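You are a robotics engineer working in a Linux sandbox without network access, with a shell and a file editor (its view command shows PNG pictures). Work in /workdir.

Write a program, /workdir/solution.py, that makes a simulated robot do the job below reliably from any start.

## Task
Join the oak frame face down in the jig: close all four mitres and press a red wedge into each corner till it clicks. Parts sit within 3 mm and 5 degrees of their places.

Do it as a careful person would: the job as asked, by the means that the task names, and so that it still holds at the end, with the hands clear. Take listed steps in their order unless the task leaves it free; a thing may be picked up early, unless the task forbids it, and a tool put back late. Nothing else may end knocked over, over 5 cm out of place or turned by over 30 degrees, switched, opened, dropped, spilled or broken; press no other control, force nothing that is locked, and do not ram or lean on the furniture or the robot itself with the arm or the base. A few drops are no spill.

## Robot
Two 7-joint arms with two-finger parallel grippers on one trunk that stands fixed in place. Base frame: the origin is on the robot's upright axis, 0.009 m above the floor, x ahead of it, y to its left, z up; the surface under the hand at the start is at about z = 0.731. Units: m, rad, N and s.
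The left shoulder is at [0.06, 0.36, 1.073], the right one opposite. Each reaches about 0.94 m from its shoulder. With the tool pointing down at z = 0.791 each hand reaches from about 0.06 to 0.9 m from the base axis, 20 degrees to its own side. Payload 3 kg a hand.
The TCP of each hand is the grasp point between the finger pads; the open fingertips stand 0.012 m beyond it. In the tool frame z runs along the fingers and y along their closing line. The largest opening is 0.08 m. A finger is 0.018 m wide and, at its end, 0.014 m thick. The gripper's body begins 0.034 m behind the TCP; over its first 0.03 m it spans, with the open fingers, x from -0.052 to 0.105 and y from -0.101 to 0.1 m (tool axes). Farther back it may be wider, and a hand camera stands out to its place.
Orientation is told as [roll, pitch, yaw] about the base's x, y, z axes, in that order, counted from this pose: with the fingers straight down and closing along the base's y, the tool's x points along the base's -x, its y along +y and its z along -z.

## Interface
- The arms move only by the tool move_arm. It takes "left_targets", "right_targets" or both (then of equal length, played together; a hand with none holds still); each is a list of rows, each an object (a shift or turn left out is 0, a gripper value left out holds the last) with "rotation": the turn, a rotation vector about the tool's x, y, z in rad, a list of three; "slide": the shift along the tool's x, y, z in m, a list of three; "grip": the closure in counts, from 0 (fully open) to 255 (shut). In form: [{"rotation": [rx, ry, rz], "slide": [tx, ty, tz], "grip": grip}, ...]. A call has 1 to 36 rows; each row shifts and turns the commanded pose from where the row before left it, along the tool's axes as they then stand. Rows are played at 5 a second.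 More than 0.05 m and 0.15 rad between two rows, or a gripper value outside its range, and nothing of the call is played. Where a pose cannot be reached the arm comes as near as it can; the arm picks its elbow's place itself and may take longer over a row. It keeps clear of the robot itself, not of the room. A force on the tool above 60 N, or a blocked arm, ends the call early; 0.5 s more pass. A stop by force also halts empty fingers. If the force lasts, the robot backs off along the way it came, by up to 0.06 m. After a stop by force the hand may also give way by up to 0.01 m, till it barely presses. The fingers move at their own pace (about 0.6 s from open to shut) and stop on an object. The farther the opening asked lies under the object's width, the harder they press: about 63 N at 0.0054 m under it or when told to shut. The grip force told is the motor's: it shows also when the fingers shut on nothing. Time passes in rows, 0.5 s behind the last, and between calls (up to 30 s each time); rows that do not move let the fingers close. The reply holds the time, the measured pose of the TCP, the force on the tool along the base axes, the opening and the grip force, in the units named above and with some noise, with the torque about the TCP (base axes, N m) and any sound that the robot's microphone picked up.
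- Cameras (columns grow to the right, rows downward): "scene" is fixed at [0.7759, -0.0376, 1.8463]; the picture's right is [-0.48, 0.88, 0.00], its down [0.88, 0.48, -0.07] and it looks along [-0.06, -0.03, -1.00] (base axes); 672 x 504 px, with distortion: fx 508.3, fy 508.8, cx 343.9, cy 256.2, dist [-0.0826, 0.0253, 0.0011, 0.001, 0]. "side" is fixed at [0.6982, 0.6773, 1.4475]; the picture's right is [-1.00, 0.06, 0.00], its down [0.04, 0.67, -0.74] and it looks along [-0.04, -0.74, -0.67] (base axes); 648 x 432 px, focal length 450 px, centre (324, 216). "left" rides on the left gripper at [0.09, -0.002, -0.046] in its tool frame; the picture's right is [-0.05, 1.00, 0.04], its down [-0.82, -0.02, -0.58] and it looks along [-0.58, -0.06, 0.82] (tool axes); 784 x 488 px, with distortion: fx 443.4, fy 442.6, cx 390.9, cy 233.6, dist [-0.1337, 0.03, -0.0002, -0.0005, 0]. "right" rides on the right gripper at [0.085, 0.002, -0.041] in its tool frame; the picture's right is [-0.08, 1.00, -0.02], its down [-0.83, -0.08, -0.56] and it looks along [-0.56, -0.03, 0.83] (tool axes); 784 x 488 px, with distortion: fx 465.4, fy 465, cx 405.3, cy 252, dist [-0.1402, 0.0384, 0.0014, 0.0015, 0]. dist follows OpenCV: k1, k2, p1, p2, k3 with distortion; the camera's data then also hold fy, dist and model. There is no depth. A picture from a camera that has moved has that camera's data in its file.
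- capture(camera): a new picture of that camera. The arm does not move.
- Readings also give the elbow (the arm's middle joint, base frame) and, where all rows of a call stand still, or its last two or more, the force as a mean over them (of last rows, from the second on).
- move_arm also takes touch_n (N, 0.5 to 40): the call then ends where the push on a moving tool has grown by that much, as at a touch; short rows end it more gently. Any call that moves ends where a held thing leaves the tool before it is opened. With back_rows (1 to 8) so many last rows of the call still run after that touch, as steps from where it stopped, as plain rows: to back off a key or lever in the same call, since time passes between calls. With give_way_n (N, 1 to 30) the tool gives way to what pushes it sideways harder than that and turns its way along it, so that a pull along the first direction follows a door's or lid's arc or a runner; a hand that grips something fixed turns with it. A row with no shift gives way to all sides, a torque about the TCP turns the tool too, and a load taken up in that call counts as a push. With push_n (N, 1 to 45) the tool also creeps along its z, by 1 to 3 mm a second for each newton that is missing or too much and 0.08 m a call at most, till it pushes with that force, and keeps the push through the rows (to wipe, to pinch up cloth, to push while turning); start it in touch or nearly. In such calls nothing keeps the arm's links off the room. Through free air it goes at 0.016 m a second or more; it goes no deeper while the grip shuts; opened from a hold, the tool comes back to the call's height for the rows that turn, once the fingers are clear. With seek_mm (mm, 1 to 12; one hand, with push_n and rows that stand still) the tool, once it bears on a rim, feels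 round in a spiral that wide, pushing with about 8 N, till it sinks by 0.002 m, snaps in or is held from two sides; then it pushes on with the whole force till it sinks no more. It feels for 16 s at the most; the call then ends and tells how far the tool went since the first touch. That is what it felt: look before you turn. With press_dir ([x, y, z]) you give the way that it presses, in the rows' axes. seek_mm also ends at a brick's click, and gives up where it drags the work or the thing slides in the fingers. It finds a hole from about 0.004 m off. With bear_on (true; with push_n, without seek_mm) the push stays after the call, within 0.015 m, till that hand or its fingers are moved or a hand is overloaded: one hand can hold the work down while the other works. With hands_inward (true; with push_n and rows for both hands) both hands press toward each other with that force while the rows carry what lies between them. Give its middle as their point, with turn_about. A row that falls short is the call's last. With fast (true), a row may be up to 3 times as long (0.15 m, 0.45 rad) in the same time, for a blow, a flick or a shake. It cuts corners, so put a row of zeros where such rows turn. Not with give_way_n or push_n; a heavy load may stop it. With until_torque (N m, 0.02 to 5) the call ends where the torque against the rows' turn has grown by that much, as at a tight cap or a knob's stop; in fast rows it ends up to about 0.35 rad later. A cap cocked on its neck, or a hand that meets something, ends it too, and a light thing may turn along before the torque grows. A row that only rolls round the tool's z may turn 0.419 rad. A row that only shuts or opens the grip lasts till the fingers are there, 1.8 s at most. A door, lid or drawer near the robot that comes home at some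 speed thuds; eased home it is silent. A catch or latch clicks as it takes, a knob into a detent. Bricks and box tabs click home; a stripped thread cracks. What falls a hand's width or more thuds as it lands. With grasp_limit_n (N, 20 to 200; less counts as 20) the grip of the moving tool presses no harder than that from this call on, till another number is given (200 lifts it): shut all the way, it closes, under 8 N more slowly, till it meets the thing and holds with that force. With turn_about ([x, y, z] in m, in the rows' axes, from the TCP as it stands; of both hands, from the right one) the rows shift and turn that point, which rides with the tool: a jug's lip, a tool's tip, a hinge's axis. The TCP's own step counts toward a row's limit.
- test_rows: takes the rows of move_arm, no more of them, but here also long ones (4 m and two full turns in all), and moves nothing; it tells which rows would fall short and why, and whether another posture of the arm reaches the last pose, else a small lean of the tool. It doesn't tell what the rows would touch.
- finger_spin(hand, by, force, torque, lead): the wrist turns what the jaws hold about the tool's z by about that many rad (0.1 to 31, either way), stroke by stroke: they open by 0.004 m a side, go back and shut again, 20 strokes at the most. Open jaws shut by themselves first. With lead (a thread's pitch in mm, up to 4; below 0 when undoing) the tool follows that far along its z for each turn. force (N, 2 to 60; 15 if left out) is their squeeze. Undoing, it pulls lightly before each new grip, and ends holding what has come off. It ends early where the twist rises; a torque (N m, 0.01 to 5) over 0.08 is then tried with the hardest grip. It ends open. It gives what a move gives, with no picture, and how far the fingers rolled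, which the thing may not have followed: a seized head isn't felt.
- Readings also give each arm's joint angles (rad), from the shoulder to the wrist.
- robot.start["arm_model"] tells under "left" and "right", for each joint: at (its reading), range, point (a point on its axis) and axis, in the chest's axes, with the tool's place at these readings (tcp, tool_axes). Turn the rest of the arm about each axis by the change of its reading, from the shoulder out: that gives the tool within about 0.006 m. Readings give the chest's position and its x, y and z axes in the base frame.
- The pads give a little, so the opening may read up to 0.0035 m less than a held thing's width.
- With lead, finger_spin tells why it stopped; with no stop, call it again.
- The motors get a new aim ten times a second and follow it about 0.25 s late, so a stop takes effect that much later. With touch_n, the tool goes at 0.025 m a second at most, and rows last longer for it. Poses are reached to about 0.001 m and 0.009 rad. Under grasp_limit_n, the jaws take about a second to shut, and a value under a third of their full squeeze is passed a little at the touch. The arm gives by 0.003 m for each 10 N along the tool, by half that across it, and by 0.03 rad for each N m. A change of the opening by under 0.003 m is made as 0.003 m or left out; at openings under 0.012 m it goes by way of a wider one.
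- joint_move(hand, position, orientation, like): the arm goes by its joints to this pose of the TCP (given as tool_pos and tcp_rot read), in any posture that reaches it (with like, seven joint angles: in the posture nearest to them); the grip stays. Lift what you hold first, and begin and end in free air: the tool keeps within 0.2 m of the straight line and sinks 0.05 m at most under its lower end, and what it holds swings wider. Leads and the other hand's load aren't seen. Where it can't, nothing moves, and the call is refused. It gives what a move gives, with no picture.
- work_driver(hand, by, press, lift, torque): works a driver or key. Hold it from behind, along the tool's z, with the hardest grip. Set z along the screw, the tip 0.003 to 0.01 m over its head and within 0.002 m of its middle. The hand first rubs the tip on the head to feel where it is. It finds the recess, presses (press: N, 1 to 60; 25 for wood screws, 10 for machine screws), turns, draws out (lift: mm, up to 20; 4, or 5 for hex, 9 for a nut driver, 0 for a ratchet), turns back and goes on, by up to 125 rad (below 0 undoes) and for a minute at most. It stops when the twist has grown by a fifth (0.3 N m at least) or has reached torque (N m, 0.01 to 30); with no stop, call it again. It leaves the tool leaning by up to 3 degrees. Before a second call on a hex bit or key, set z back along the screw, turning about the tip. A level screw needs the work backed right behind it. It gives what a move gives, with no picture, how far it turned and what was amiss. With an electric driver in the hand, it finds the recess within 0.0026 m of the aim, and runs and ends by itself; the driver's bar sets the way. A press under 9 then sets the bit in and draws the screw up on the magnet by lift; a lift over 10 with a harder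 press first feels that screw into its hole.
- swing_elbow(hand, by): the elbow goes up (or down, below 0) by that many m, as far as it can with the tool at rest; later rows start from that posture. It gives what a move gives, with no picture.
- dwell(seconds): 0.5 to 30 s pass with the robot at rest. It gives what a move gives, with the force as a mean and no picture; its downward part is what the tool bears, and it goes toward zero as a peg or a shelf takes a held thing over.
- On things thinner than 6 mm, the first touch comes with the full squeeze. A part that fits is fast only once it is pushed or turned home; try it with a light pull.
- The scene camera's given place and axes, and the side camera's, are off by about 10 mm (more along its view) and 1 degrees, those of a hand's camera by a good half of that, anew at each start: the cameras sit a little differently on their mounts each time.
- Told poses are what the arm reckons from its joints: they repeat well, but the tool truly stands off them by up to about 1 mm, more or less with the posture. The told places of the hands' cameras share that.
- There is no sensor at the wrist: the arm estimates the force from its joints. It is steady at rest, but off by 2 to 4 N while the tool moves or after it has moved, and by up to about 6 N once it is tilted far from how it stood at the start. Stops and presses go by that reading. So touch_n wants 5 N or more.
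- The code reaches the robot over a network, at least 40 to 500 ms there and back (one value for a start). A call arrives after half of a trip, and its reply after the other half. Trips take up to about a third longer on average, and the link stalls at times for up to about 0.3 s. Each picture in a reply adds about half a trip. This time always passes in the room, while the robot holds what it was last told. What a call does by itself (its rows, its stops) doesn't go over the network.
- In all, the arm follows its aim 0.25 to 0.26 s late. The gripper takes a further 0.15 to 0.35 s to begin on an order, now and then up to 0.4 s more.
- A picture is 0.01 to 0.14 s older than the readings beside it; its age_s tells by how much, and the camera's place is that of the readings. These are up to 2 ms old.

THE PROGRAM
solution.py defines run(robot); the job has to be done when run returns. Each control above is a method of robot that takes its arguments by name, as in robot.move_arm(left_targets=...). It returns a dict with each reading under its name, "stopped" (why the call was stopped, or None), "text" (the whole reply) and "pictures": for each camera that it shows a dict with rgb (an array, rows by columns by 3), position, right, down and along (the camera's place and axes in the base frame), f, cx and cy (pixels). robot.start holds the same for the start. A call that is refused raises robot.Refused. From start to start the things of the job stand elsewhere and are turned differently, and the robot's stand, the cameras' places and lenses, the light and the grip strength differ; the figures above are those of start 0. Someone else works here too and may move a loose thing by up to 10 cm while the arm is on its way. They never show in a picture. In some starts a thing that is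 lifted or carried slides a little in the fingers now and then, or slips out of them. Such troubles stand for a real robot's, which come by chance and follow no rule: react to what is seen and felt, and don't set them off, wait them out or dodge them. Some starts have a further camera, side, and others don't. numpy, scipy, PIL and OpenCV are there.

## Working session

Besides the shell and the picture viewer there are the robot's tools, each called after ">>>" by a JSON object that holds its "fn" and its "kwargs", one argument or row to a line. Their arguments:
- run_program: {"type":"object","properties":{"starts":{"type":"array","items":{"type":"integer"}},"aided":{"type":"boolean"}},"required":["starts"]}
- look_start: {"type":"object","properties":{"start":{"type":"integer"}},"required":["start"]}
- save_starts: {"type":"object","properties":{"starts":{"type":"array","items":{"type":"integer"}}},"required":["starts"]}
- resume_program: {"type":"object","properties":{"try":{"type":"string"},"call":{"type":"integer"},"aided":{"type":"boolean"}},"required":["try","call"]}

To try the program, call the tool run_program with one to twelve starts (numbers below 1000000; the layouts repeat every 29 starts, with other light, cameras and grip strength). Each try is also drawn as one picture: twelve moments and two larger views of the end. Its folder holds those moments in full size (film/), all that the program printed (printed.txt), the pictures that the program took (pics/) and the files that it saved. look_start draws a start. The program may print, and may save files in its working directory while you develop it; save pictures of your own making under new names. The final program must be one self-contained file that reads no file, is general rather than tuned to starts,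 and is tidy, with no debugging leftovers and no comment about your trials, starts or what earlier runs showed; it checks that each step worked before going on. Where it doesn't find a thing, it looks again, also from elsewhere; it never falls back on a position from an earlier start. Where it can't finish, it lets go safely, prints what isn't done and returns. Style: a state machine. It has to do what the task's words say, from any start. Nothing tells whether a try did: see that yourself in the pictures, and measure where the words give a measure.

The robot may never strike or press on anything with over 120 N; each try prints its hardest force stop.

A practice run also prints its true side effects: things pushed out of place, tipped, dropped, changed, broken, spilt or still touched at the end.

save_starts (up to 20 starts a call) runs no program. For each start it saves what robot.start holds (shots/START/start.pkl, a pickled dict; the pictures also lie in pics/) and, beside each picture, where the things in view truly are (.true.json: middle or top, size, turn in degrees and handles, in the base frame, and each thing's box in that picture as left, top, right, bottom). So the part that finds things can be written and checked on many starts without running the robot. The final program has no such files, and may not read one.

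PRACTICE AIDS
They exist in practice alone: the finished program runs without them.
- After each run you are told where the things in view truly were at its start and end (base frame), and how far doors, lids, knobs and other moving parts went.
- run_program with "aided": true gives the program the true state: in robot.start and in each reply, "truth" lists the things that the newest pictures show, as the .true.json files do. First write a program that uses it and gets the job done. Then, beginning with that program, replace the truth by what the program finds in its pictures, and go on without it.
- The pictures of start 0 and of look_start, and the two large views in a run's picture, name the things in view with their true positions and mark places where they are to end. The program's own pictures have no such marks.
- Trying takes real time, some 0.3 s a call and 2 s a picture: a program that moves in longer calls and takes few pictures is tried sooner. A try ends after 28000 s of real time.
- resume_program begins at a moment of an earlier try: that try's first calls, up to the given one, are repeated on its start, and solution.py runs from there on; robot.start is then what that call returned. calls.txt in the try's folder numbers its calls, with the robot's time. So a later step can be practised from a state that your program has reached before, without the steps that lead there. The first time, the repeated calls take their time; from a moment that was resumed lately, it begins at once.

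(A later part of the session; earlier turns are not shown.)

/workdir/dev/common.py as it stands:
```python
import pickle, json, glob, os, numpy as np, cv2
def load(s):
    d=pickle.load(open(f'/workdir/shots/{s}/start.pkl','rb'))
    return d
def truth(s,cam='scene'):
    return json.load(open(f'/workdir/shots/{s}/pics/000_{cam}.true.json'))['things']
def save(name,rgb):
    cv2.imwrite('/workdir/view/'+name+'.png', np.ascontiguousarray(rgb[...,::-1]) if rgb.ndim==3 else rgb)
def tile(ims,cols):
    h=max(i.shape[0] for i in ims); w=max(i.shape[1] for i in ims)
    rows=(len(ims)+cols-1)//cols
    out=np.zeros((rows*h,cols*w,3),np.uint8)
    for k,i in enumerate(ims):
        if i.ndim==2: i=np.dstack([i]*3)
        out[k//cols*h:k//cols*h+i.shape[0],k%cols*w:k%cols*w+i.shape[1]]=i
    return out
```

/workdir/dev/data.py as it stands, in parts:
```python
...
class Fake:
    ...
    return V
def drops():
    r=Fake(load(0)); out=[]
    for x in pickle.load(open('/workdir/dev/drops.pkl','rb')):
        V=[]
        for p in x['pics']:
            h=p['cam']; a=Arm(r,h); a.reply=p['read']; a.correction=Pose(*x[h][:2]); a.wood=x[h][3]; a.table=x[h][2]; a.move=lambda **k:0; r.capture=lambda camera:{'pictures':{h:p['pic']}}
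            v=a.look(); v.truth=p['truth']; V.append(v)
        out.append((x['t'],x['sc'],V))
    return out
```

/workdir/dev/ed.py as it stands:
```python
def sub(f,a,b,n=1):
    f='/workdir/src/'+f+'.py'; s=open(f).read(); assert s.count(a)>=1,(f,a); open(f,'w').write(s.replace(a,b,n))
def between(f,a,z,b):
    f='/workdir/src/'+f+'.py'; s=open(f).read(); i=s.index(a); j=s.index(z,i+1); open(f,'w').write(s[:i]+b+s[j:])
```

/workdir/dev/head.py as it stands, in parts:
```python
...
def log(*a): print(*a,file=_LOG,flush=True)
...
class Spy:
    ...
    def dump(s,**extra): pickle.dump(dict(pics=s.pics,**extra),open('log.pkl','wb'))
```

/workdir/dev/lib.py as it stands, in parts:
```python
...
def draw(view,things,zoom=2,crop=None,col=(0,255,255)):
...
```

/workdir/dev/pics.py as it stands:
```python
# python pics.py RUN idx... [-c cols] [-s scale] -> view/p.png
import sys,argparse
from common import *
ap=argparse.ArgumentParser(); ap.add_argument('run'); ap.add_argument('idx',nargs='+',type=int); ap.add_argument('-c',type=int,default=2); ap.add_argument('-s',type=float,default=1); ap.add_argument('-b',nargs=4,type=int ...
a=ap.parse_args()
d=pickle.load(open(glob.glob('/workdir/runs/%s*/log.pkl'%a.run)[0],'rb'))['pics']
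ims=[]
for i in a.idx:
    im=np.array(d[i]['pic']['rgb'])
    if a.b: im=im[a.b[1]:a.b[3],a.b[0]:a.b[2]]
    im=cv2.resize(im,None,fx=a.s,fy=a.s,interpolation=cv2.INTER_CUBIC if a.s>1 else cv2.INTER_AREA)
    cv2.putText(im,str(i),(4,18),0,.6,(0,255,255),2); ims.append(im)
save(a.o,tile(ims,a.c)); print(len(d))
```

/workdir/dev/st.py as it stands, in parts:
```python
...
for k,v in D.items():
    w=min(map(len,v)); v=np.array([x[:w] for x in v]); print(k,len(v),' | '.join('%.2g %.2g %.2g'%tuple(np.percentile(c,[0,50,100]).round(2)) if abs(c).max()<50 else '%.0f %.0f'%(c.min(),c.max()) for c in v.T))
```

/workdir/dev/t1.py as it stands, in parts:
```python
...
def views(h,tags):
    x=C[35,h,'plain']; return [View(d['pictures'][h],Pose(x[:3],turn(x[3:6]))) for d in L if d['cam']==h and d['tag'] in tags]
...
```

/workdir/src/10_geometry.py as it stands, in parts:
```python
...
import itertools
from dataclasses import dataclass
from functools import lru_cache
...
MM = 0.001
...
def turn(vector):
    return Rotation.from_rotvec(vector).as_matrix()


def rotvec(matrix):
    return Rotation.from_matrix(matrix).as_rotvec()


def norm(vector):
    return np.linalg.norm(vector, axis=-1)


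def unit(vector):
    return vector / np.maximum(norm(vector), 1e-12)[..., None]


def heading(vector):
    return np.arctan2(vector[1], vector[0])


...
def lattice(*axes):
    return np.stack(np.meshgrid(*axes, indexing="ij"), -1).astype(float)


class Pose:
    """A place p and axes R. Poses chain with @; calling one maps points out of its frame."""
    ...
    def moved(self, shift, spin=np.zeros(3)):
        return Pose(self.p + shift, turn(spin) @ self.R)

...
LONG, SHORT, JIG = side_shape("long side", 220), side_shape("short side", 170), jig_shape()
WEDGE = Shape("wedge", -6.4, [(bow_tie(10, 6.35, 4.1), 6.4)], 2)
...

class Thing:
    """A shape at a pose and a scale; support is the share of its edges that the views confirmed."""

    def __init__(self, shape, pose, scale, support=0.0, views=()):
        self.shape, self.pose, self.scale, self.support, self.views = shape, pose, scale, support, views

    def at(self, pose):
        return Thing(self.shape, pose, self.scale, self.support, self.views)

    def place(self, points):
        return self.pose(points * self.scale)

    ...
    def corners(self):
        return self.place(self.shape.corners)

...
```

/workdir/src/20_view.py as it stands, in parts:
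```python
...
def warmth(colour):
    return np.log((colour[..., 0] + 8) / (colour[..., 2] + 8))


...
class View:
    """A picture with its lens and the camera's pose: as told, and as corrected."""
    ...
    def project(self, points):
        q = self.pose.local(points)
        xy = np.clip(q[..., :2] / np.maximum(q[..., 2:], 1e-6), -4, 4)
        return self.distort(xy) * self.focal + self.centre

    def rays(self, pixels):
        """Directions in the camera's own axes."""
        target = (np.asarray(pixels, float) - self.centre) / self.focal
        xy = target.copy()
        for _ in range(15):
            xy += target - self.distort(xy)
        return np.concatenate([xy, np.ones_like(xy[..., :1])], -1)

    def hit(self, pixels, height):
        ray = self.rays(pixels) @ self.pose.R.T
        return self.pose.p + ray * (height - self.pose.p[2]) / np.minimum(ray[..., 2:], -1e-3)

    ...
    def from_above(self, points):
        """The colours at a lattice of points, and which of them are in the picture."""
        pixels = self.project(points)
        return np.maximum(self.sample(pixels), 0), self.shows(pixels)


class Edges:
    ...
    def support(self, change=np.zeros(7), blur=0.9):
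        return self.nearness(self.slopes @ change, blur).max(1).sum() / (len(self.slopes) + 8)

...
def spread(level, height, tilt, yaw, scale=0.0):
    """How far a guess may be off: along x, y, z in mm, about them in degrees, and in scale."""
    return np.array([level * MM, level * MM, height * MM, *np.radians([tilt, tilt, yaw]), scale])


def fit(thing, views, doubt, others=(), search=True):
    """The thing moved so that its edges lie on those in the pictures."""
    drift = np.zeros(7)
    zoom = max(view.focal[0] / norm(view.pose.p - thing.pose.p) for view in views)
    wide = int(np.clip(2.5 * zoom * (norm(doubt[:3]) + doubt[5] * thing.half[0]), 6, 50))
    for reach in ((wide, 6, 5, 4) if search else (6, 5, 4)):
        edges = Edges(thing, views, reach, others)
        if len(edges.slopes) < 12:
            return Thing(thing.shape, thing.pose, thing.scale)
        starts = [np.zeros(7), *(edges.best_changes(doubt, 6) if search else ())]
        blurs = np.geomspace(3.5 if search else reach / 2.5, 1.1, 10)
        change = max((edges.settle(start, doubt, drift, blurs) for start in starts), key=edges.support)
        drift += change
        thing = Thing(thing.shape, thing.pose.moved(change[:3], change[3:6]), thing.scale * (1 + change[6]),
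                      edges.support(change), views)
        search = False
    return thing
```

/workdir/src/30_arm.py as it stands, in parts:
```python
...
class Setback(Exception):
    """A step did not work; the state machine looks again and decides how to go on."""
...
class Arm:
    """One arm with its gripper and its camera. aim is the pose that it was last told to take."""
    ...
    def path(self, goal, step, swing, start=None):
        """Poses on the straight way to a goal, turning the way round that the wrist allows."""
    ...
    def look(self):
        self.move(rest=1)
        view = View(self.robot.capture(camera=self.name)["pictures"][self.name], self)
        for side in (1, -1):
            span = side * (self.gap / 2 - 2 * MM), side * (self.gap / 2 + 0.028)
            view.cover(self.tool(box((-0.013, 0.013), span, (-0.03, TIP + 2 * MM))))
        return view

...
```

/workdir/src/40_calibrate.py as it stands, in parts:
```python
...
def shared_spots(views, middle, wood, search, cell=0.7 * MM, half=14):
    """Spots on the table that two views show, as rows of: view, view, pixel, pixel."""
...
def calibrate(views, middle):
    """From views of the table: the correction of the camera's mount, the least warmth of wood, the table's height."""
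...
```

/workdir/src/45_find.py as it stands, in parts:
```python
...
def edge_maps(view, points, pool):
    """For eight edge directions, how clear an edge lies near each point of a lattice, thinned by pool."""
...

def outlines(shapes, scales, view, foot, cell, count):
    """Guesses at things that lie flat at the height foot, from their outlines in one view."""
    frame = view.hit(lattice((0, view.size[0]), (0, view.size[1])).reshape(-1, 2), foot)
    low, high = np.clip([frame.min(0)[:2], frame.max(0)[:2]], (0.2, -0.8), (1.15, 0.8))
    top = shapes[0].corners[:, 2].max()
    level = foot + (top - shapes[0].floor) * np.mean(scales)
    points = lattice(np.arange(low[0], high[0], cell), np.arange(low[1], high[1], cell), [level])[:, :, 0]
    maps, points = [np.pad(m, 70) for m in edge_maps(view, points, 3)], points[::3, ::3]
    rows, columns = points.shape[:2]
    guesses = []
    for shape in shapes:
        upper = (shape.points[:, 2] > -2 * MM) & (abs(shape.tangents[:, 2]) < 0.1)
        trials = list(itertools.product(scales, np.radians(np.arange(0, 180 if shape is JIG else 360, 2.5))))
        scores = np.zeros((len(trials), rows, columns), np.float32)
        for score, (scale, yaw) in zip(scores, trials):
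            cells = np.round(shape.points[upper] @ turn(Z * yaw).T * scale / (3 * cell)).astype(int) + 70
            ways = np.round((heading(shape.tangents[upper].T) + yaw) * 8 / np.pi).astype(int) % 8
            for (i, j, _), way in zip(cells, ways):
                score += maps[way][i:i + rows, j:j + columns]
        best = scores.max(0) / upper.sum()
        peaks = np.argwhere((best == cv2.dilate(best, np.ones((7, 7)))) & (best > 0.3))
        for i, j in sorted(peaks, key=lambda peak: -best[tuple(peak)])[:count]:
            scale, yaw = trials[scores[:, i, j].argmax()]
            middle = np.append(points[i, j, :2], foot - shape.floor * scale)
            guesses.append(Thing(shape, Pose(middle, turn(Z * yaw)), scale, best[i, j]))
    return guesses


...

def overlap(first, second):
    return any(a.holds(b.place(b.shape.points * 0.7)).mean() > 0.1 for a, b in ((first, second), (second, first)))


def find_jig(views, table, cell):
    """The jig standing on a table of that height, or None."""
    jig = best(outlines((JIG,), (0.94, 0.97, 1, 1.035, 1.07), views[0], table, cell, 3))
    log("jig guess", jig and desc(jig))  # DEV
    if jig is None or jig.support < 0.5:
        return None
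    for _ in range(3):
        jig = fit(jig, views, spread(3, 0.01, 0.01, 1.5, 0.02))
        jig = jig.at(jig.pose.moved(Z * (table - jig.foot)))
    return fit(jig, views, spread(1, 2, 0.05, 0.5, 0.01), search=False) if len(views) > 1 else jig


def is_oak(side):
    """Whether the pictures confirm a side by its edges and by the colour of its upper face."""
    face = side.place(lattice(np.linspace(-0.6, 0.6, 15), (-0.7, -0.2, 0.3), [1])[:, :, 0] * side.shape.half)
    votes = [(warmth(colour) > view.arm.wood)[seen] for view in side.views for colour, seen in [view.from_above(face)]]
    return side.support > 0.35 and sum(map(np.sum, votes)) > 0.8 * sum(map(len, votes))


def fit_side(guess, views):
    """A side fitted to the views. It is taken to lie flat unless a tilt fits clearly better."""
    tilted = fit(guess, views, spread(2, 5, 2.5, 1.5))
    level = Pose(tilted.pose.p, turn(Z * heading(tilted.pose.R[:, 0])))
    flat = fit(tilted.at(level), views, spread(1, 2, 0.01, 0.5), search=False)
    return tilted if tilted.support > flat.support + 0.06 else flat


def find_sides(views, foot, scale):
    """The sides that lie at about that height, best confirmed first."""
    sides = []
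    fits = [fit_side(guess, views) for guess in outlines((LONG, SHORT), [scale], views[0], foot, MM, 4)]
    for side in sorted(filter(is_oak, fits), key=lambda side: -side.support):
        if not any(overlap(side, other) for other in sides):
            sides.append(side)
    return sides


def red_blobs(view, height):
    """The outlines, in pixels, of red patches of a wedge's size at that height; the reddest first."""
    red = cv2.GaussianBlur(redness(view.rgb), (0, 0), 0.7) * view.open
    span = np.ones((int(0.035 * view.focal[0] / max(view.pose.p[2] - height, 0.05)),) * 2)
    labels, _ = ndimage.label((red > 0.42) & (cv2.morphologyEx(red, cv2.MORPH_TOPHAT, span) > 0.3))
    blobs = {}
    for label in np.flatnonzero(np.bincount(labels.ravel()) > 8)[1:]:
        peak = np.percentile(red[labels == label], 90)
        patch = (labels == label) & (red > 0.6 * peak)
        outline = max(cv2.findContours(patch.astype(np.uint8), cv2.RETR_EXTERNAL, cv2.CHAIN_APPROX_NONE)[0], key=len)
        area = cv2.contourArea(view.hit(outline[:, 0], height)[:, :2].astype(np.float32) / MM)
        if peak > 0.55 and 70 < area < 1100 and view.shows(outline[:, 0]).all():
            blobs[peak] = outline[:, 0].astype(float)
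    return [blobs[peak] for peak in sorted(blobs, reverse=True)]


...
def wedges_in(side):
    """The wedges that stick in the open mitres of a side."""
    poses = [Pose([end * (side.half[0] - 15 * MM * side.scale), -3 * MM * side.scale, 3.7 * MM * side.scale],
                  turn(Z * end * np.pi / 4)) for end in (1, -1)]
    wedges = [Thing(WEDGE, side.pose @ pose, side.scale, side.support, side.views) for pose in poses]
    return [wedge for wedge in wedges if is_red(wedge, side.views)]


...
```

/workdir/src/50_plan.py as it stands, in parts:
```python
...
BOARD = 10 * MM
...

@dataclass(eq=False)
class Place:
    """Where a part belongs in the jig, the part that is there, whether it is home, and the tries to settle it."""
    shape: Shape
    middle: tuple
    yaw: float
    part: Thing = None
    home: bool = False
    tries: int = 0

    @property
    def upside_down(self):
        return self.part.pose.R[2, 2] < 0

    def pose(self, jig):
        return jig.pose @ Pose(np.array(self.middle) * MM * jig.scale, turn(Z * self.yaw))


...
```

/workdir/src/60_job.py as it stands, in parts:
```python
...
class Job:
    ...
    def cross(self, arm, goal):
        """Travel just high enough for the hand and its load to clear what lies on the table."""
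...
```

```bash
cd /workdir/dev && cat ed.py d2.py; python - <<'E'
from ed import *
between('40_calibrate','def calibrate(views, middle):','    wood = np.percentile','''def calibrate(views, middle):
    """From views of the table: the correction of the camera's mount, the least warmth of wood, the table's height.
    The unknowns are the mount's shift and turn, the height, and how far the arm stood off its told pose in each view."""
    places, axes = np.array([view.told.p for view in views]), np.array([view.told.R for view in views])

    def misfit(x, trust, *pairs):
        errors = x[7:].reshape(-1, 2, 3)
        starts, turns = places + axes @ x[:3] + errors[:, 0] - Z * x[6], turn(errors[:, 1]) @ axes @ turn(x[3:6])
        lines = [(starts[index], np.einsum("nij,nj->ni", turns[index], rays)) for index, rays in pairs]
        first, second = (start - ray * start[:, 2:] / ray[:, 2:] for start, ray in lines)
        return np.append((first - second)[:, :2] / starts[:, 2].mean(), errors * trust * [[2], [1]])

''')
E
sed -n 40,80p ../src/40_calibrate.py
```

```text
def sub(f,a,b,n=1):
    f='/workdir/src/'+f+'.py'; s=open(f).read(); assert s.count(a)>=1,(f,a); open(f,'w').write(s.replace(a,b,n))
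def between(f,a,z,b):
    f='/workdir/src/'+f+'.py'; s=open(f).read(); i=s.index(a); j=s.index(z,i+1); open(f,'w').write(s[:i]+b+s[j:])
from data import *
import sys
def rep(S,t):
    if not S: return 'none'.ljust(44)
    f=min(S,key=lambda f:norm(f.pose.p-t['centre'])); e=(f.pose.p-t['centre'])*1000
    tilt=np.degrees(np.arccos(np.clip(f.pose.R[2,2],-1,1))); dy=(np.degrees(heading(f.pose.R[:,0]))-t['yaw']+90)%180-90
    return ('%s %5.1f %5.1f y%5.1f t%4.0f s%.2f n%d %s'%(f.shape.name[0]==t['name'][0] and ' ' or 'X',norm(e[:2]),e[2],dy,tilt,f.support,len(S),'' if norm(e)<3.5 and abs(tilt-t['tilt'])<4 else '**')).ljust(44)
def false(S,V): return [round(float(f.support),2) for f in S if all(norm((f.pose.p-u['centre'])[:2])>.02 for v in V for u in v.truth if 'oak' in u['name'])]
if __name__=='__main__':
  for k,(t,sc,V) in enumerate(drops()):
    if len(sys.argv)>1 and str(k) not in sys.argv[1:]: continue
    t0=time.time(); A=find_sides(V[:1],V[0].arm.table+BOARD,sc); t1=time.time()
    near=[a for a in A if norm(a.pose.p-t['centre'])<.04]
    B=find_sides(V[1:],near[0].pose.p[2]-.011 if near else V[0].arm.table+BOARD,sc)
    print('%2d %3d |'%(k,t['tilt']),rep(A,t),'|',rep(B,t),'%.1f %.1f'%(t1-t0,time.time()-t1),false(A,V),false(B,V),flush=True)
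                twin = points[i, j] + np.append(offset, 0) * cell
                rows.append([a, b, *views[a].project(points[i, j]), *views[b].project(twin)])
    return np.array(rows)


def calibrate(views, middle):
    """From views of the table: the correction of the camera's mount, the least warmth of wood, the table's height.
    The unknowns are the mount's shift and turn, the height, and how far the arm stood off its told pose in each view."""
    places, axes = np.array([view.told.p for view in views]), np.array([view.told.R for view in views])

    def misfit(x, trust, *pairs):
        errors = x[7:].reshape(-1, 2, 3)
        starts, turns = places + axes @ x[:3] + errors[:, 0] - Z * x[6], turn(errors[:, 1]) @ axes @ turn(x[3:6])
        lines = [(starts[index], np.einsum("nij,nj->ni", turns[index], rays)) for index, rays in pairs]
        first, second = (start - ray * start[:, 2:] / ray[:, 2:] for start, ray in lines)
        return np.append((first - second)[:, :2] / starts[:, 2].mean(), errors * trust * [[2], [1]])

    wood = np.percentile([warmth(view.rgb[::4, ::4]) for view in views], 70) - 0.21
    x = np.append(np.zeros(6), middle[2])
    for search, tolerance in ((45, 2 * MM), (5, 0.4 * MM)):
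        spots = shared_spots(views, np.append(middle[:2], x[6]), wood, search)
        if len(spots) < 40:
            raise Setback("too little of the table's grain is in sight")
        pairs = [(spots[:, k].astype(int), views[0].rays(spots[:, 2 + 2 * k:4 + 2 * k])) for k in (0, 1)]
        x = least_squares(misfit, x, loss="cauchy", f_scale=tolerance, x_scale=0.01, args=pairs).x
        correction = Pose(x[:3], turn(x[3:6]))
        for view in views:
            view.pose = view.told @ correction
    log("calib", len(spots), wood, x * 1000, np.median(abs(misfit(x, *pairs))) * 1000)  # DEV
    if np.median(abs(misfit(x, *pairs))) > 0.5 * MM:
        raise Setback("the views of the table do not agree")
    return correction, wood, x[6]
```

```bash
cd /workdir/dev && python - <<'E'
from ed import *
s=open('../src/40_calibrate.py').read(); i=s.index('    x = np.append(np.zeros(6), middle[2])')
open('../src/40_calibrate.py','w').write(s[:i]+'''    x = np.concatenate([np.zeros(6), middle[2:], np.zeros(6 * len(views))])
    for search, tolerance, trust in ((45, 0.01, 20), (5, 0.0015, 0.9)):
        spots = shared_spots(views, np.append(middle[:2], x[6]), wood, search)
        if len(spots) < 40:
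            raise Setback("too little of the table's grain is in sight")
        pairs = [(spots[:, k].astype(int), views[0].rays(spots[:, 2 + 2 * k:4 + 2 * k])) for k in (0, 1)]
        x = least_squares(misfit, x, loss="cauchy", f_scale=tolerance, x_scale=0.01, args=(trust, *pairs)).x
        correction = Pose(x[:3], turn(x[3:6]))
        for view in views:
            view.pose = view.told @ correction
    log("calib", len(spots), wood, x[:7] * 1000, np.median(abs(misfit(x, trust, *pairs))) * 1000, np.median(abs(x[7:])) * 1000)  # DEV
    if np.median(abs(misfit(x, trust, *pairs))) > 0.001 or np.median(abs(x[7:])) > 0.001:
        raise Setback("the views of the table do not agree")
    return correction, wood, x[6]


''')
E
cat > c14.py <<'E'
from data import *
import sys,re,lib
lib.log=print
M={}
for run in sorted(glob.glob('/workdir/runs/025_*')+glob.glob('/workdir/runs/020_*')):
    run=os.path.basename(run)
    d=pickle.load(open(f'/workdir/runs/{run}/log.pkl','rb')); r=Fake(load(0))
    lines=open(f'/workdir/runs/{run}/log.txt').read().split('== fit_jig')[0]
    for hand in ('left','right'):
        idx=[int(i) for h,i in re.findall(r'capture (\w+) -> pic (\d+)',lines) if h==hand]
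        a=Arm(r,hand); a.move=lambda **k:0; views=[]
        for i in idx:
            p=d['pics'][i]; a.reply=p['read']; r.capture=lambda camera:{'pictures':{hand:p['pic']}}
            views.append(a.look())
        mid=np.mean([v.hit(v.centre,.74) for v in views],0)
        c,w,h=calibrate(views,mid)
        M[run,hand]={'new':np.r_[c.p,rotvec(c.R),h]}
pickle.dump(M,open('mounts.pkl','wb'))
E
time python c14.py | awk '{printf "%s %.2f %.2f | ", $2,$(NF-1),$NF}'; python c13.py
```

```text
1438 0.13 0.11 | 1424 0.10 0.12 | 1343 0.18 0.19 | 1380 0.22 0.16 | 1424 0.09 0.15 | 1403 0.21 0.14 | 1367 0.15 0.18 | 1188 0.16 0.13 | 1314 0.07 0.14 | 1390 0.22 0.12 | 721 0.12 0.17 | 1390 0.15 0.22 | 1423 0.14 0.16 | 1106 0.16 0.12 | 1052 0.08 0.08 | 553 0.20 0.14 | 1119 0.16 0.21 | 1354 0.19 0.13 | 1346 0.15 0.18 | 1407 0.11 0.17 | 1118 0.10 0.13 | 1413 0.11 0.11 | 834 0.11 0.14 | 833 0.11 0.12 | 1005 0.20 0.12 | 1300 0.26 0.14 | 1429 0.09 0.10 | 1262 0.24 0.15 | 1394 0.10 0.21 | 1045 0.14 0.18 | 902 0.12 0.16 | 1403 0.15 0.13 | 822 0.21 0.14 | 1394 0.16 0.15 | 831 0.13 0.23 | 1363 0.16 0.12 | 1039 0.12 0.13 | 229 0.09 0.06 | 833 0.09 0.12 | 1118 0.13 0.12 | 1411 0.16 0.14 | 1403 0.17 0.31 | 1114 0.12 0.10 | 1354 0.19 0.15 | 1405 0.22 0.21 | 1174 0.28 0.14 | 1022 0.10 0.21 | 1369 0.11 0.19 | new 213 mean [-0.15  0.13  0.4  -0.02  0.72] std [0.59 0.57 0.8  0.3  0.05] max [2.07 1.87 3.36 0.7  0.84] per arm std [0.52 0.56 0.73 0.22 0.04] max [1.54 1.87 2.95 0.7  0.78]
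real	1m48.231s
user	2m14.035s
sys	0m3.219s
```

```bash
cd /workdir/dev && sed -n 276,308p ../runs/025_start605/log.txt | grep -E 'capture|adopt|jig' | cut -c1-100; grep -n -E '!!|adopt|==' ../runs/025_start596/log.txt | sed -n 20,50p | cut -c1-140; cat > d3.py <<'E'
from data import *
ims=[]
for k,(t,sc,V) in enumerate(drops()):
    if k in (3,6,11,12,13,17,19,20,21,23,24,25,26,27):
        for v in V[:2]:
            im=draw(v,[],1,(np.array(t['centre']),200)); im=cv2.resize(im,(270,270),interpolation=cv2.INTER_AREA); cv2.putText(im,'%d %d'%(k,t['tilt']),(4,18),0,.6,(0,255,255),2); ims.append(im)
save('p',tile(ims,6))
E
python d3.py
```

```text
  #230 capture right -> pic 48
  #233 capture right -> pic 49
   jig jig p=[690.06 -62.89 754.02] rpy=[-0.05 -0.01  0.85] s=1.0679 sup=0.54 err [ 0.1  1.1 -2.   0
  #239 capture right -> pic 50
  #242 capture right -> pic 51
  #245 capture right -> pic 52
   adopt short side p=[706.24 124.67 767.37] rpy=[  -3.87    2.64 -132.22] s=1.0679 sup=0.52 err [-8
285:== choose
286:== sight_place
287:== pick
302:== lay_side
325:== choose
326:== sight_place
327:== pick
350:== lay_side
374:== choose
375:== sight_place
376:== pick
388:== lay_side
413:== choose
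414:!! no short side is in sight and within reach
415:== recover
426:== survey
440:   adopt wedge p=[ 572.31 -565.62  743.55] rpy=[ -0.    0.  165.4] s=1.0714 sup=0.78 err [-0.7 -0.6 -3.4  0.4]
449:   adopt wedge p=[ 728.62 -578.34  734.28] rpy=[-0.   -0.   74.08] s=1.0714 sup=0.72 err [-1.4  0.7 -2.7  0.1]
459:   adopt wedge p=[765.93  39.66 743.28] rpy=[  0.     0.   103.05] s=1.0714 sup=0.75 err [-1.1 -0.3 -3.7 -0.9]
474:   adopt wedge p=[822.47 102.62 746.35] rpy=[-0.    0.   90.85] s=1.0714 sup=0.75 err [ 0.5  0.6 -0.6  0.8]
550:== choose
551:!! no short side is in sight and within reach
552:== recover
566:== survey
579:   adopt wedge p=[ 572.13 -565.49  744.08] rpy=[ -0.     0.   165.23] s=1.0714 sup=0.76 err [-0.9 -0.5 -2.9  0.2]
588:   adopt wedge p=[ 728.95 -578.25  733.85] rpy=[ 0. -0. 74.] s=1.0714 sup=0.74 err [-1.   0.7 -3.2  0. ]
598:   adopt wedge p=[766.06  39.78 743.62] rpy=[  0.   -0.  102.9] s=1.0714 sup=0.73 err [-0.9 -0.2 -3.4 -1.1]
636:   adopt wedge p=[822.45 102.51 745.75] rpy=[ 0.  -0.  90.6] s=1.0714 sup=0.76 err [ 0.5  0.5 -1.2  0.6]
715:== choose
716:!! no short side is in sight and within reach
717:== recover
```

View /workdir/view/p.png

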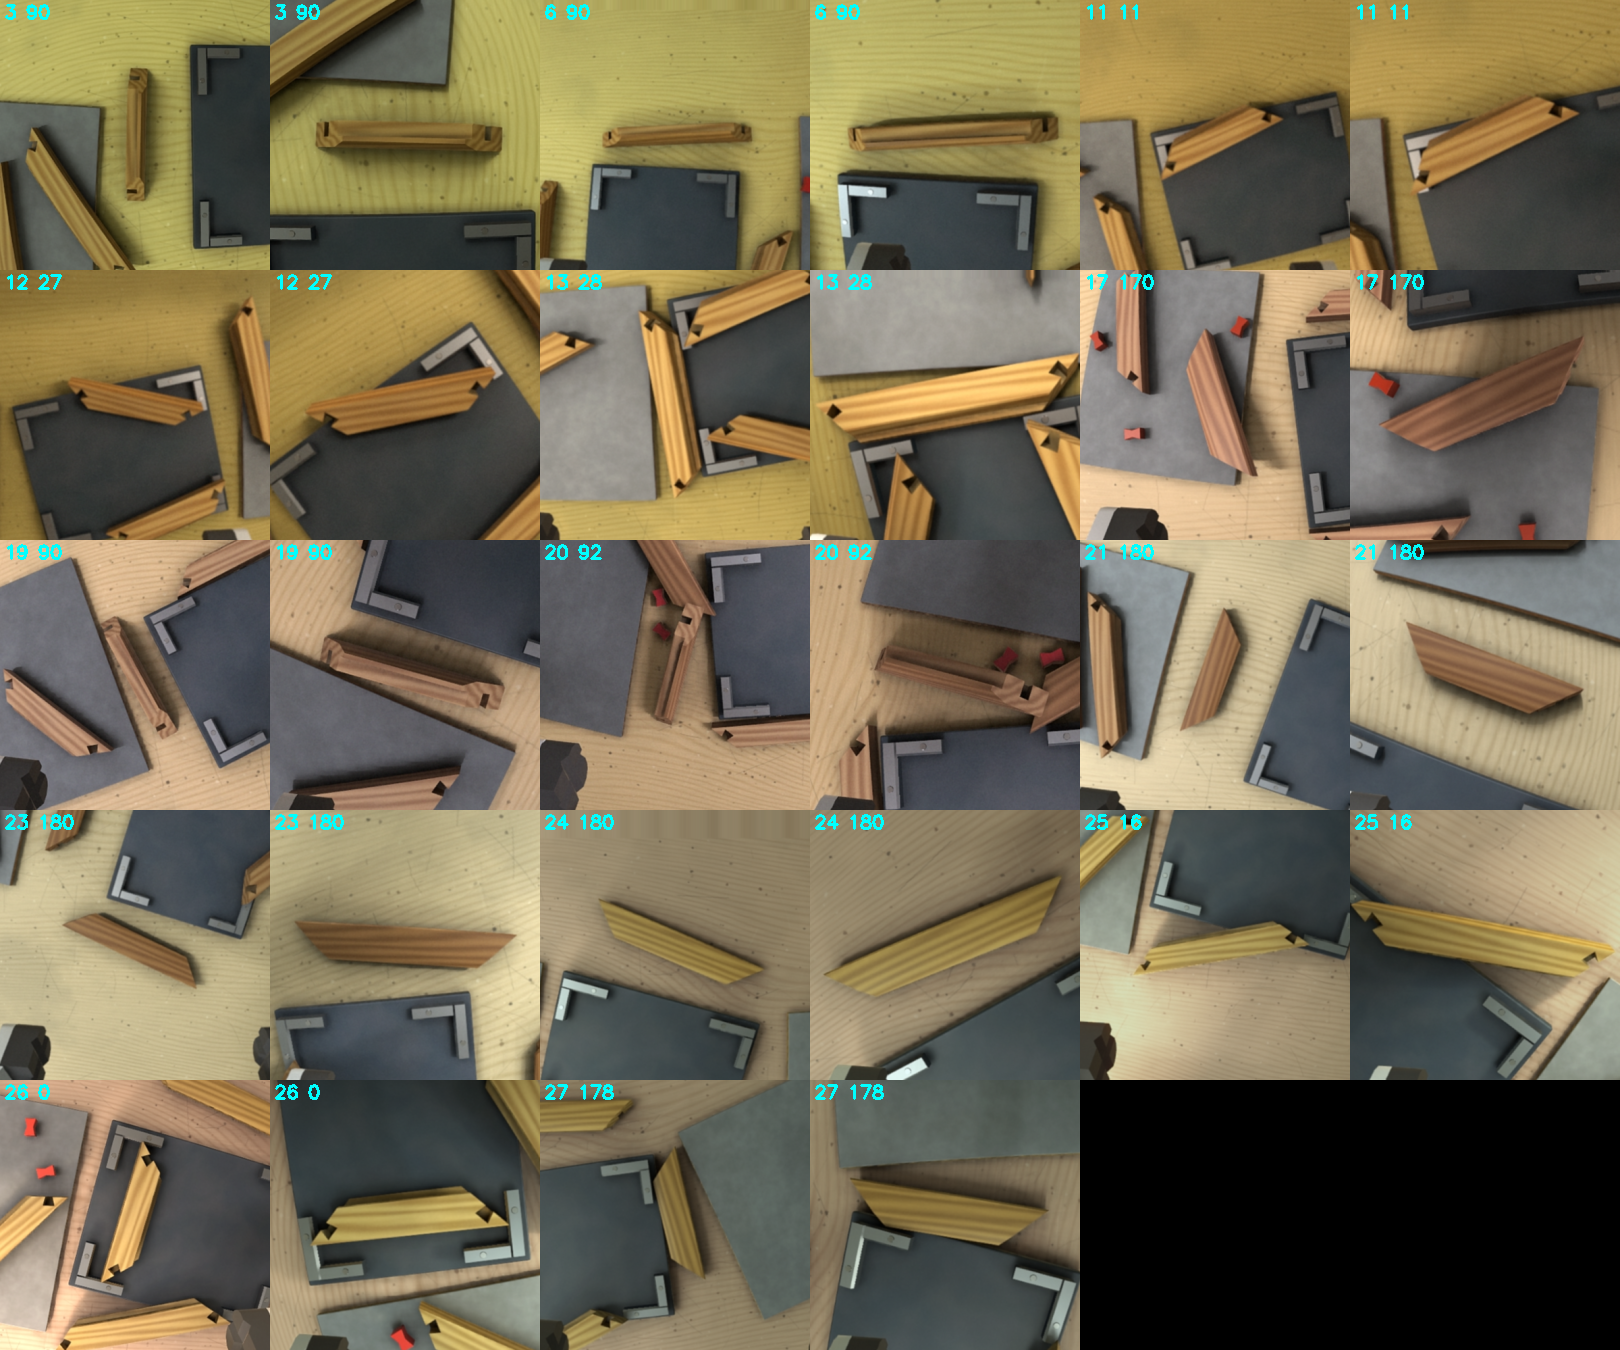

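```bash
cd /workdir/dev && python - <<'E'
from data import *
D=pickle.load(open('drops.pkl','rb')); print(len(D),D[0].keys(),D[0]['t'])
def add(run,idx,name,near,sc):
    d=pickle.load(open(f'/workdir/runs/{run}/log.pkl','rb')); pics=[d['pics'][i] for i in idx]
    t=min((u for p in pics for u in p['truth'] if name in u['name'] and 'oak' in u['name']),key=lambda u:norm(np.array(u['centre'][:2])-near)); print(t)
    D.append(dict(pics=pics,t=t,sc=sc,left=d['left'],right=d['right']))
D=D[:28]
add('025_start605',[50,51,52],'long',(.72,.14),1.0679)
for run,name in (('025_start596','short'),('020_start306','long')):
    d=pickle.load(open(f'/workdir/runs/{run}/log.pkl','rb')); o=[]
    for i,p in enumerate(d['pics']):
        for u in p['truth']:
            if 'oak' in u['name'] and u['tilt']>60 and u['centre'][2]<.8:
                v=View(p['pic']); px=v.project(np.array(u['centre']))
                if norm(px-v.centre)<200: o.append((i,px.astype(int).tolist(),round(norm(v.pose.p-u['centre']),2)))
                t=u
    print(run,o[:12],t)
pickle.dump(D,open('drops.pkl','wb'))
E
grep -m1 '   jig jig' ../runs/020_start306/log.txt
```

```text
28 dict_keys(['s', 't', 'sc', 'pics', 'left', 'right']) {'name': 'short oak side', 'centre': [0.848, -0.101, 0.754], 'size': [0.168, 0.036, 0.022], 'yaw': -83.0, 'tilt': 0, 'foot_top_z': [0.743, 0.765]}
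{'name': 'long oak side', 'centre': [0.723, 0.141, 0.762], 'size': [0.235, 0.038, 0.023], 'yaw': -133.0, 'tilt': 0, 'foot_top_z': [0.75, 0.773]}
025_start596 [(36, [430, 276], np.float64(0.39)), (37, [296, 191], np.float64(0.27)), (38, [466, 275], np.float64(0.26)), (40, [452, 409], np.float64(0.42)), (41, [307, 191], np.float64(0.27)), (42, [474, 270], np.float64(0.27)), (44, [395, 255], np.float64(0.38)), (51, [296, 200], np.float64(0.26)), (52, [467, 282], np.float64(0.26)), (59, [508, 122], np.float64(0.29)), (81, [510, 374], np.float64(0.43)), (83, [324, 289], np.float64(0.4))] {'name': 'short oak side', 'centre': [0.721, 0.145, 0.759], 'size': [0.183, 0.039, 0.024], 'yaw': -26.0, 'tilt': 90, 'foot_top_z': [0.74, 0.779]}
020_start306 [(57, [413, 55], np.float64(0.33)), (58, [333, 272], np.float64(0.41)), (59, [333, 212], np.float64(0.29)), (60, [485, 287], np.float64(0.3)), (61, [384, 350], np.float64(0.17)), (63, [413, 55], np.float64(0.33)), (64, [399, 245], np.float64(0.4)), (65, [316, 208], np.float64(0.28)), (66, [480, 288], np.float64(0.28)), (67, [385, 391], np.float64(0.18)), (69, [413, 56], np.float64(0.33)), (70, [399, 244], np.float64(0.4))] {'name': 'long oak side', 'centre': [0.675, -0.339, 0.742], 'size': [0.236, 0.039, 0.024], 'yaw': 13.0, 'tilt': 180, 'foot_top_z': [0.73, 0.754]}
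   jig jig p=[ 571.38 -201.25  746.41] rpy=[ 0.01  0.01 13.12] s=1.0721 sup=0.76 err [0.4 0.7 1.4 0.1]
```

```bash
cd /workdir/dev && python - <<'E'
from data import *
D=pickle.load(open('drops.pkl','rb'))
def add(run,idx,name,near,sc):
    d=pickle.load(open(f'/workdir/runs/{run}/log.pkl','rb')); pics=[d['pics'][i] for i in idx]
    t=min((u for p in pics for u in p['truth'] if name in u['name'] and 'oak' in u['name']),key=lambda u:norm(np.array(u['centre'][:2])-near))
    D.append(dict(pics=pics,t=t,sc=sc,left=d['left'],right=d['right']))
D=D[:29]
add('025_start596',[36,37,38],'short',(.72,.14),1.0714)
add('020_start306',[58,59,60],'long',(.675,-.339),1.0721)
pickle.dump(D,open('drops.pkl','wb'))
# normal samples: survey view + close pair of each adoption
import re
N=[]
for run in sorted(glob.glob('/workdir/runs/025_*')+glob.glob('/workdir/runs/020_*')):
    d=pickle.load(open(f'{run}/log.pkl','rb')); last=[]; used=set(); cnt=0
    for line in open(f'{run}/log.txt'):
        if '== choose' in line: break
        m=re.search(r'capture (\w+) -> pic (\d+)',line)
        if m: last.append(int(m[2]))
        m=re.match(r'   adopt (\w+)( side)? p=\[(.*?)\] rpy=\[(.*?)\] s=([\d.]+)',line)
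        if m and last[-1] not in used:
            used|=set(last[-2:])
            if m[2]:
                p=np.array(m[3].split(),float)/1000; sv=[i for i in last if i not in used][-1]; pics=[d['pics'][i] for i in [sv]+last[-2:]]
                t=min((u for q in pics for u in q['truth'] if 'oak' in u['name']),key=lambda u:norm(np.array(u['centre'])-p))
                N.append(dict(pics=pics,t=t,sc=float(m[5]),left=d['left'],right=d['right']))
pickle.dump(N,open('normal.pkl','wb')); print(len(N))
E
sed -i "s/def drops():/def drops(name='drops'):/; s#open('/workdir/dev/drops.pkl','rb')#open(f'/workdir/dev/{name}.pkl','rb')#" data.py
python pics.py 025_start605 50 51 52 -c 3 -s 0.6
```

```text
72
331
```

View /workdir/view/p.png

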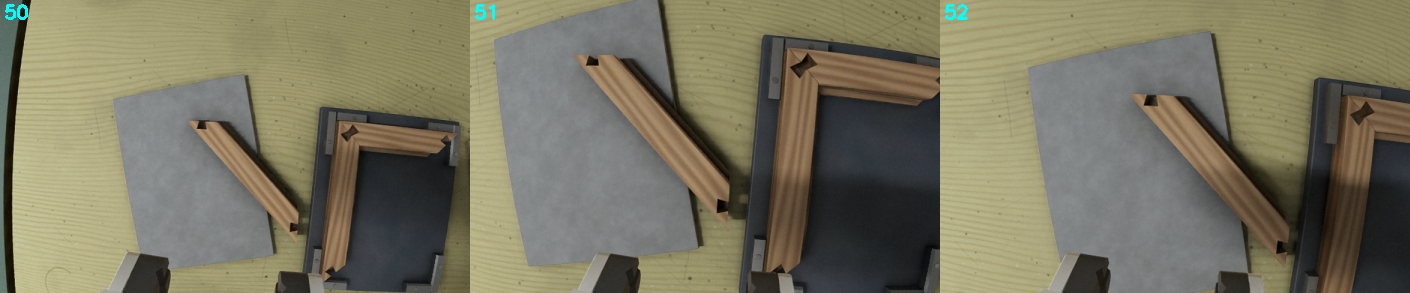

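```bash
cd /workdir/dev && python - <<'E'
from ed import *
between('10_geometry','class Thing:','    def place(self','''@dataclass(eq=False)
class Thing:
    """A shape at a pose and a scale. Of its edge points, sighted were in the views; support is the share confirmed."""
    shape: Shape
    pose: Pose
    scale: float
    support: float = 0.0
    sighted: int = 0
    views: tuple = ()

    def at(self, pose):
        return replace(self, pose=pose)

''')
sub('10_geometry','import dataclass','import dataclass, replace')
sub('20_view','edges.support(change), views)','edges.support(change), len(edges.slopes), views)')
sub('45_find','Thing(WEDGE, side.pose @ pose, side.scale, side.support, side.views)','replace(side, shape=WEDGE, pose=side.pose @ pose)')
between('45_find','def outlines(','def overlap','''def outlines(models, view, foot, cell, count):
    """Guesses at where models, turned about the upright, stand at the height foot: from their outlines in one view."""
    frame = view.hit(lattice((0, view.size[0]), (0, view.size[1])).reshape(-1, 2), foot)
    low, high = np.clip([frame.min(0)[:2], frame.max(0)[:2]], (0.2, -0.8), (1.15, 0.8))
    level = foot + min(np.ptp(models[0].corners[:, 2]), 0.027)
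    points = lattice(np.arange(low[0], high[0], cell), np.arange(low[1], high[1], cell), [level])[:, :, 0]
    maps, points = [np.pad(m, 70) for m in edge_maps(view, points, 3)], points[::3, ::3]
    rows, columns = points.shape[:2]
    guesses = []
    for model in models:
        tangents = model.shape.tangents @ model.pose.R.T
        upper = (model.shape.outward @ model.pose.R[2] > -0.55) & (abs(tangents[:, 2]) < 0.8)
        edges, tangents = model.edges[upper], tangents[upper]
        yaws = np.radians(np.arange(0, 180 if model.shape is JIG else 360, 2.5))
        scores = np.zeros((len(yaws), rows, columns), np.float32)
        for score, yaw in zip(scores, yaws):
            cells = np.round(edges @ turn(Z * yaw).T / (3 * cell)).astype(int) + 70
            ways = np.round((heading(tangents.T) + yaw) * 8 / np.pi).astype(int) % 8
            for (i, j, _), way in zip(cells, ways):
                score += maps[way][i:i + rows, j:j + columns]
        top = scores.max(0) / len(edges)
        peaks = np.argwhere((top == cv2.dilate(top, np.ones((7, 7)))) & (top > 0.3))
        for i, j in sorted(peaks, key=lambda peak: -top[tuple(peak)])[:count]:
            stand = Pose([*points[i, j, :2], foot - model.foot], turn(Z * yaws[scores[:, i, j].argmax()]))
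            guesses.append(Thing(model.shape, stand @ model.pose, model.scale, top[i, j]))
    return guesses


def best(things):
    return max(things, key=lambda thing: thing.support, default=None)


def evidence(thing):
    """How many more of a thing's edge points were confirmed than the grain of wood would confirm anywhere."""
    return (thing.support - 0.35) * thing.sighted


''')
sub('45_find','best(outlines((JIG,), (0.94, 0.97, 1, 1.035, 1.07), views[0], table, cell, 3))','best(outlines([Thing(JIG, Pose(), scale) for scale in (1, 0.94, 0.97, 1.035, 1.07)], views[0], table, cell, 1))')
between('45_find','def is_oak(','def red_blobs','''def is_oak(side):
    """Whether the pictures confirm a side by its edges and by its colour."""
    core = side.place(lattice(np.linspace(-0.6, 0.6, 15), (-0.6, -0.2, 0.3), [0.4])[:, :, 0] * side.shape.half)
    votes = [(warmth(colour) > view.arm.wood)[seen] for view in side.views for colour, seen in [view.from_above(core)]]
    return evidence(side) > 0 and sum(map(np.sum, votes)) > 0.8 * sum(map(len, votes))


def fit_side(guess, views, tumbles):
    """A side fitted to the views, also from other attitudes. It is taken to lie flat unless a tilt fits clearly better."""
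    side = fit(guess, views, spread(2, 5, 2.5, 1.5))
    for start in (guess, None) if tumbles and side.support > 0.25 else ():
        trials = (side.at((start or side).pose @ Pose(R=R)) for R in tumbles)
        side = max(side, *(fit(trial, views, spread(3, 8, 5, 2)) for trial in trials), key=evidence)
    up = side.pose.R @ side.pose.R[2].round()
    flat = fit(side.at(side.pose.moved(0, np.cross(unit(up), Z))), views, spread(1, 2, 0.01, 0.5), search=False)
    return side if side.support > flat.support + 0.06 else flat


def find_sides(views, foot, scale, tumbled):
    """The sides at about that height, best confirmed first: face down or, if they may have tumbled, any way up."""
    stands = (np.eye(3), turn(X * np.pi / 2)) if tumbled else (np.eye(3),)
    tumbles = [turn(Y * flip) @ turn(X * roll) for flip in (0, np.pi) for roll in (0, 0.4, -0.4)] if tumbled else []
    guesses = [guess for R in stands
               for guess in outlines([Thing(shape, Pose(R=R), scale) for shape in (LONG, SHORT)], views[0], foot, MM, 4)]
    sides = []
    for side in sorted(filter(is_oak, (fit_side(guess, views, tumbles) for guess in guesses)), key=evidence, reverse=True):
        if not any(overlap(side, other) for other in sides):
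            sides.append(side)
    return sides


''')
E
cat > d2.py <<'E'
from data import *
import sys
from multiprocessing import Pool
def rep(S,t):
    if not S: return 'none **'.ljust(40)
    f=min(S,key=lambda f:norm(f.pose.p-t['centre'])); e=(f.pose.p-t['centre'])*1000
    tilt=np.degrees(np.arccos(np.clip(f.pose.R[2,2],-1,1))); dy=(np.degrees(heading(f.pose.R[:,0]))-t['yaw']+180)%360-180
    return ('%s %5.1f %5.1f y%6.1f t%4.0f s%.2f n%d %s'%(f.shape.name[0]==t['name'][0] and ' ' or 'X',norm(e[:2]),e[2],dy,tilt,f.support,len(S),'' if norm(e)<4 and abs(tilt-t['tilt'])<5 and abs(dy)<3 else '**')).ljust(40)
def false(S,V): return [round(float(f.support),2) for f in S if all(norm((f.pose.p-u['centre'])[:2])>.02 for v in V for u in v.truth if 'oak' in u['name'])]
def one(k):
    t,sc,V=D[k]
    t0=time.time(); A=find_sides(V[:1],V[0].arm.table+BOARD,sc,TUM); t1=time.time()
    near=[a for a in A if norm(a.pose.p-t['centre'])<.04]
    B=find_sides(V[1:],np.clip(near[0].pose.p[2]-.011-V[0].arm.table,0,.025)+V[0].arm.table if near else V[0].arm.table+BOARD,sc,TUM)
    return ' '.join(map(str,('%2d %3d |'%(k,t['tilt']),rep(A,t),'|',rep(B,t),'%.0f %.0f'%(t1-t0,time.time()-t1),false(A,V),false(B,V))))
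if __name__=='__main__':
    D=drops(sys.argv[1]); TUM=int(sys.argv[2]); cv2.setNumThreads(1)
    with Pool(2) as P:
        for l in P.imap(one,[int(a) for a in sys.argv[3:]] or range(len(D))): print(l,flush=True)
E
export OMP_NUM_THREADS=1 OPENBLAS_NUM_THREADS=1; time python d2.py drops 1
```

```text
 0   0 |     0.7   0.3 y   0.4 t   0 s0.62 n6     |     0.5  -0.1 y   0.4 t   0 s0.66 n1     9 21 [0.6, 0.49] []
 1   0 |     0.5   2.0 y   0.1 t   0 s0.85 n5     |     0.4  -0.1 y   0.1 t   0 s0.78 n1     9 21 [0.55, 0.55] []
 2   0 |     0.6   0.4 y   0.3 t   4 s0.69 n6     |     0.2   1.1 y   0.1 t   0 s0.64 n2     9 24 [0.54, 0.52] [0.45]
 3  90 |    62.1   4.0 y   2.0 t 170 s0.45 n4 **  |    63.3 -11.3 y  -2.2 t 168 s0.38 n2 **  10 20 [0.59, 0.45] [0.38]
 4   0 |     1.0   0.6 y   0.4 t   0 s0.74 n4     |     0.8  -0.1 y   0.5 t   0 s0.66 n1     9 15 [0.59] []
 5   0 |     1.0   1.6 y  -0.5 t   0 s0.63 n5     |     0.8  -0.2 y  -0.4 t   0 s0.68 n3     8 17 [0.51, 0.48] [0.49]
 6  90 |     1.0   1.4 y  -0.3 t  90 s0.60 n5     |     1.2   0.7 y  -0.5 t  90 s0.58 n2     8 19 [0.58, 0.55] [0.39]
 7   9 | X  28.0  10.6 y-179.7 t 180 s0.54 n5 **  |     0.4   1.3 y   0.2 t  10 s0.78 n2     11 19 [0.69, 0.68, 0.54, 0.54, 0.42] [0.36]
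 8   0 |     0.8   1.8 y  -0.2 t   0 s0.70 n3     |     0.5   1.2 y  -0.3 t   0 s0.67 n1     8 17 [0.63] []
 9   0 |     0.7   3.0 y   0.2 t   0 s0.71 n3     |     0.8   0.4 y   0.2 t   0 s0.62 n2     8 13 [] []
10   0 |     0.2   2.2 y   0.2 t   0 s0.68 n2     |     0.5   0.8 y   0.1 t   0 s0.68 n1     9 16 [] []
11  11 |     8.9   7.9 y-180.0 t  97 s0.58 n6 **  |     1.4   0.2 y-180.0 t 165 s0.57 n3 **  9 21 [0.58, 0.49, 0.37] []
12  27 |     1.5  -0.3 y   0.2 t  24 s0.69 n4     |     1.4  -1.9 y   0.2 t  25 s0.64 n3     9 12 [0.39] [0.41]
13  28 |     0.4  -0.3 y  -0.2 t  27 s0.63 n5     |     0.3   0.8 y  -0.1 t  28 s0.66 n2     11 17 [] []
14   4 |     0.1  -3.0 y  -0.2 t   0 s0.72 n3     |     1.1  -1.5 y   0.3 t   4 s0.67 n1     10 23 [] []
15   0 |     0.9   0.6 y  -0.4 t   0 s0.81 n2     |     0.5   1.3 y  -0.5 t   0 s0.65 n2     11 26 [0.57] [0.5]
16   0 |     0.4   0.7 y   0.1 t   0 s0.77 n2     |     0.5   1.3 y   0.1 t   0 s0.73 n1     10 21 [0.45] []
17 170 |     3.3 -13.7 y  -1.6 t 169 s0.68 n5 **  |     0.6  -1.2 y  -0.4 t 171 s0.60 n1     10 10 [0.44] []
18   0 |     1.4   1.0 y   0.3 t   0 s0.76 n1     |     1.3   0.7 y   0.2 t   0 s0.74 n1     11 18 [] []
19  90 | X   9.3  -5.7 y  -7.2 t  10 s0.56 n3 **  |     0.8   0.8 y  -0.5 t  90 s0.59 n1     10 24 [] []
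20  92 |    24.8 -13.7 y  33.3 t 151 s0.44 n3 **  |    21.9 -25.6 y  36.8 t 170 s0.42 n2 **  10 27 [0.54, 0.45, 0.44] [0.5, 0.42]
21 180 |     1.3   2.3 y  -0.6 t 168 s0.78 n5 **  |     0.3  -0.4 y   0.3 t 180 s0.76 n2     10 19 [0.53, 0.63] [0.41]
22  11 |     0.9  -2.0 y  -0.3 t   8 s0.74 n3     |     0.5   1.3 y  -0.3 t  11 s0.71 n1     9 14 [0.45] []
23 180 |     0.8   1.1 y   0.2 t 180 s0.71 n4     |     0.7   0.5 y  -0.0 t 180 s0.61 n2     10 14 [] []
24 180 |     3.1   2.2 y  -0.1 t 180 s0.73 n3     |     1.9   3.2 y  -0.3 t 180 s0.58 n1     9 17 [] []
25  16 |     1.5   5.3 y   0.1 t  16 s0.72 n4 **  |     0.9   3.8 y  -0.1 t  15 s0.70 n2     10 21 [0.56] [0.39]
26   0 |     0.7   2.5 y   0.1 t   0 s0.83 n6     |     1.7   4.4 y  -0.7 t   0 s0.65 n3 **  10 18 [0.64] [0.41]
27 178 |     2.4  -1.7 y  -0.6 t 180 s0.78 n3     |     0.7   0.5 y  -0.7 t 180 s0.60 n1     10 18 [] []
28   0 |     0.3  -1.1 y   0.9 t   0 s0.70 n3     | X  24.2   4.4 y-179.3 t 177 s0.56 n3 **  10 22 [] [0.56]
29  90 |     8.2   1.3 y  -1.0 t  83 s0.58 n3 **  |     0.7   0.3 y   0.5 t  90 s0.66 n3     5 19 [0.77, 0.43] [0.47]
30 180 |     1.2   1.8 y  -0.1 t 180 s0.83 n4     |     1.0   1.2 y   0.0 t 180 s0.86 n2     10 27 [0.46] [0.42]
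real	7m41.586s
user	14m35.393s
sys	0m2.615s
```

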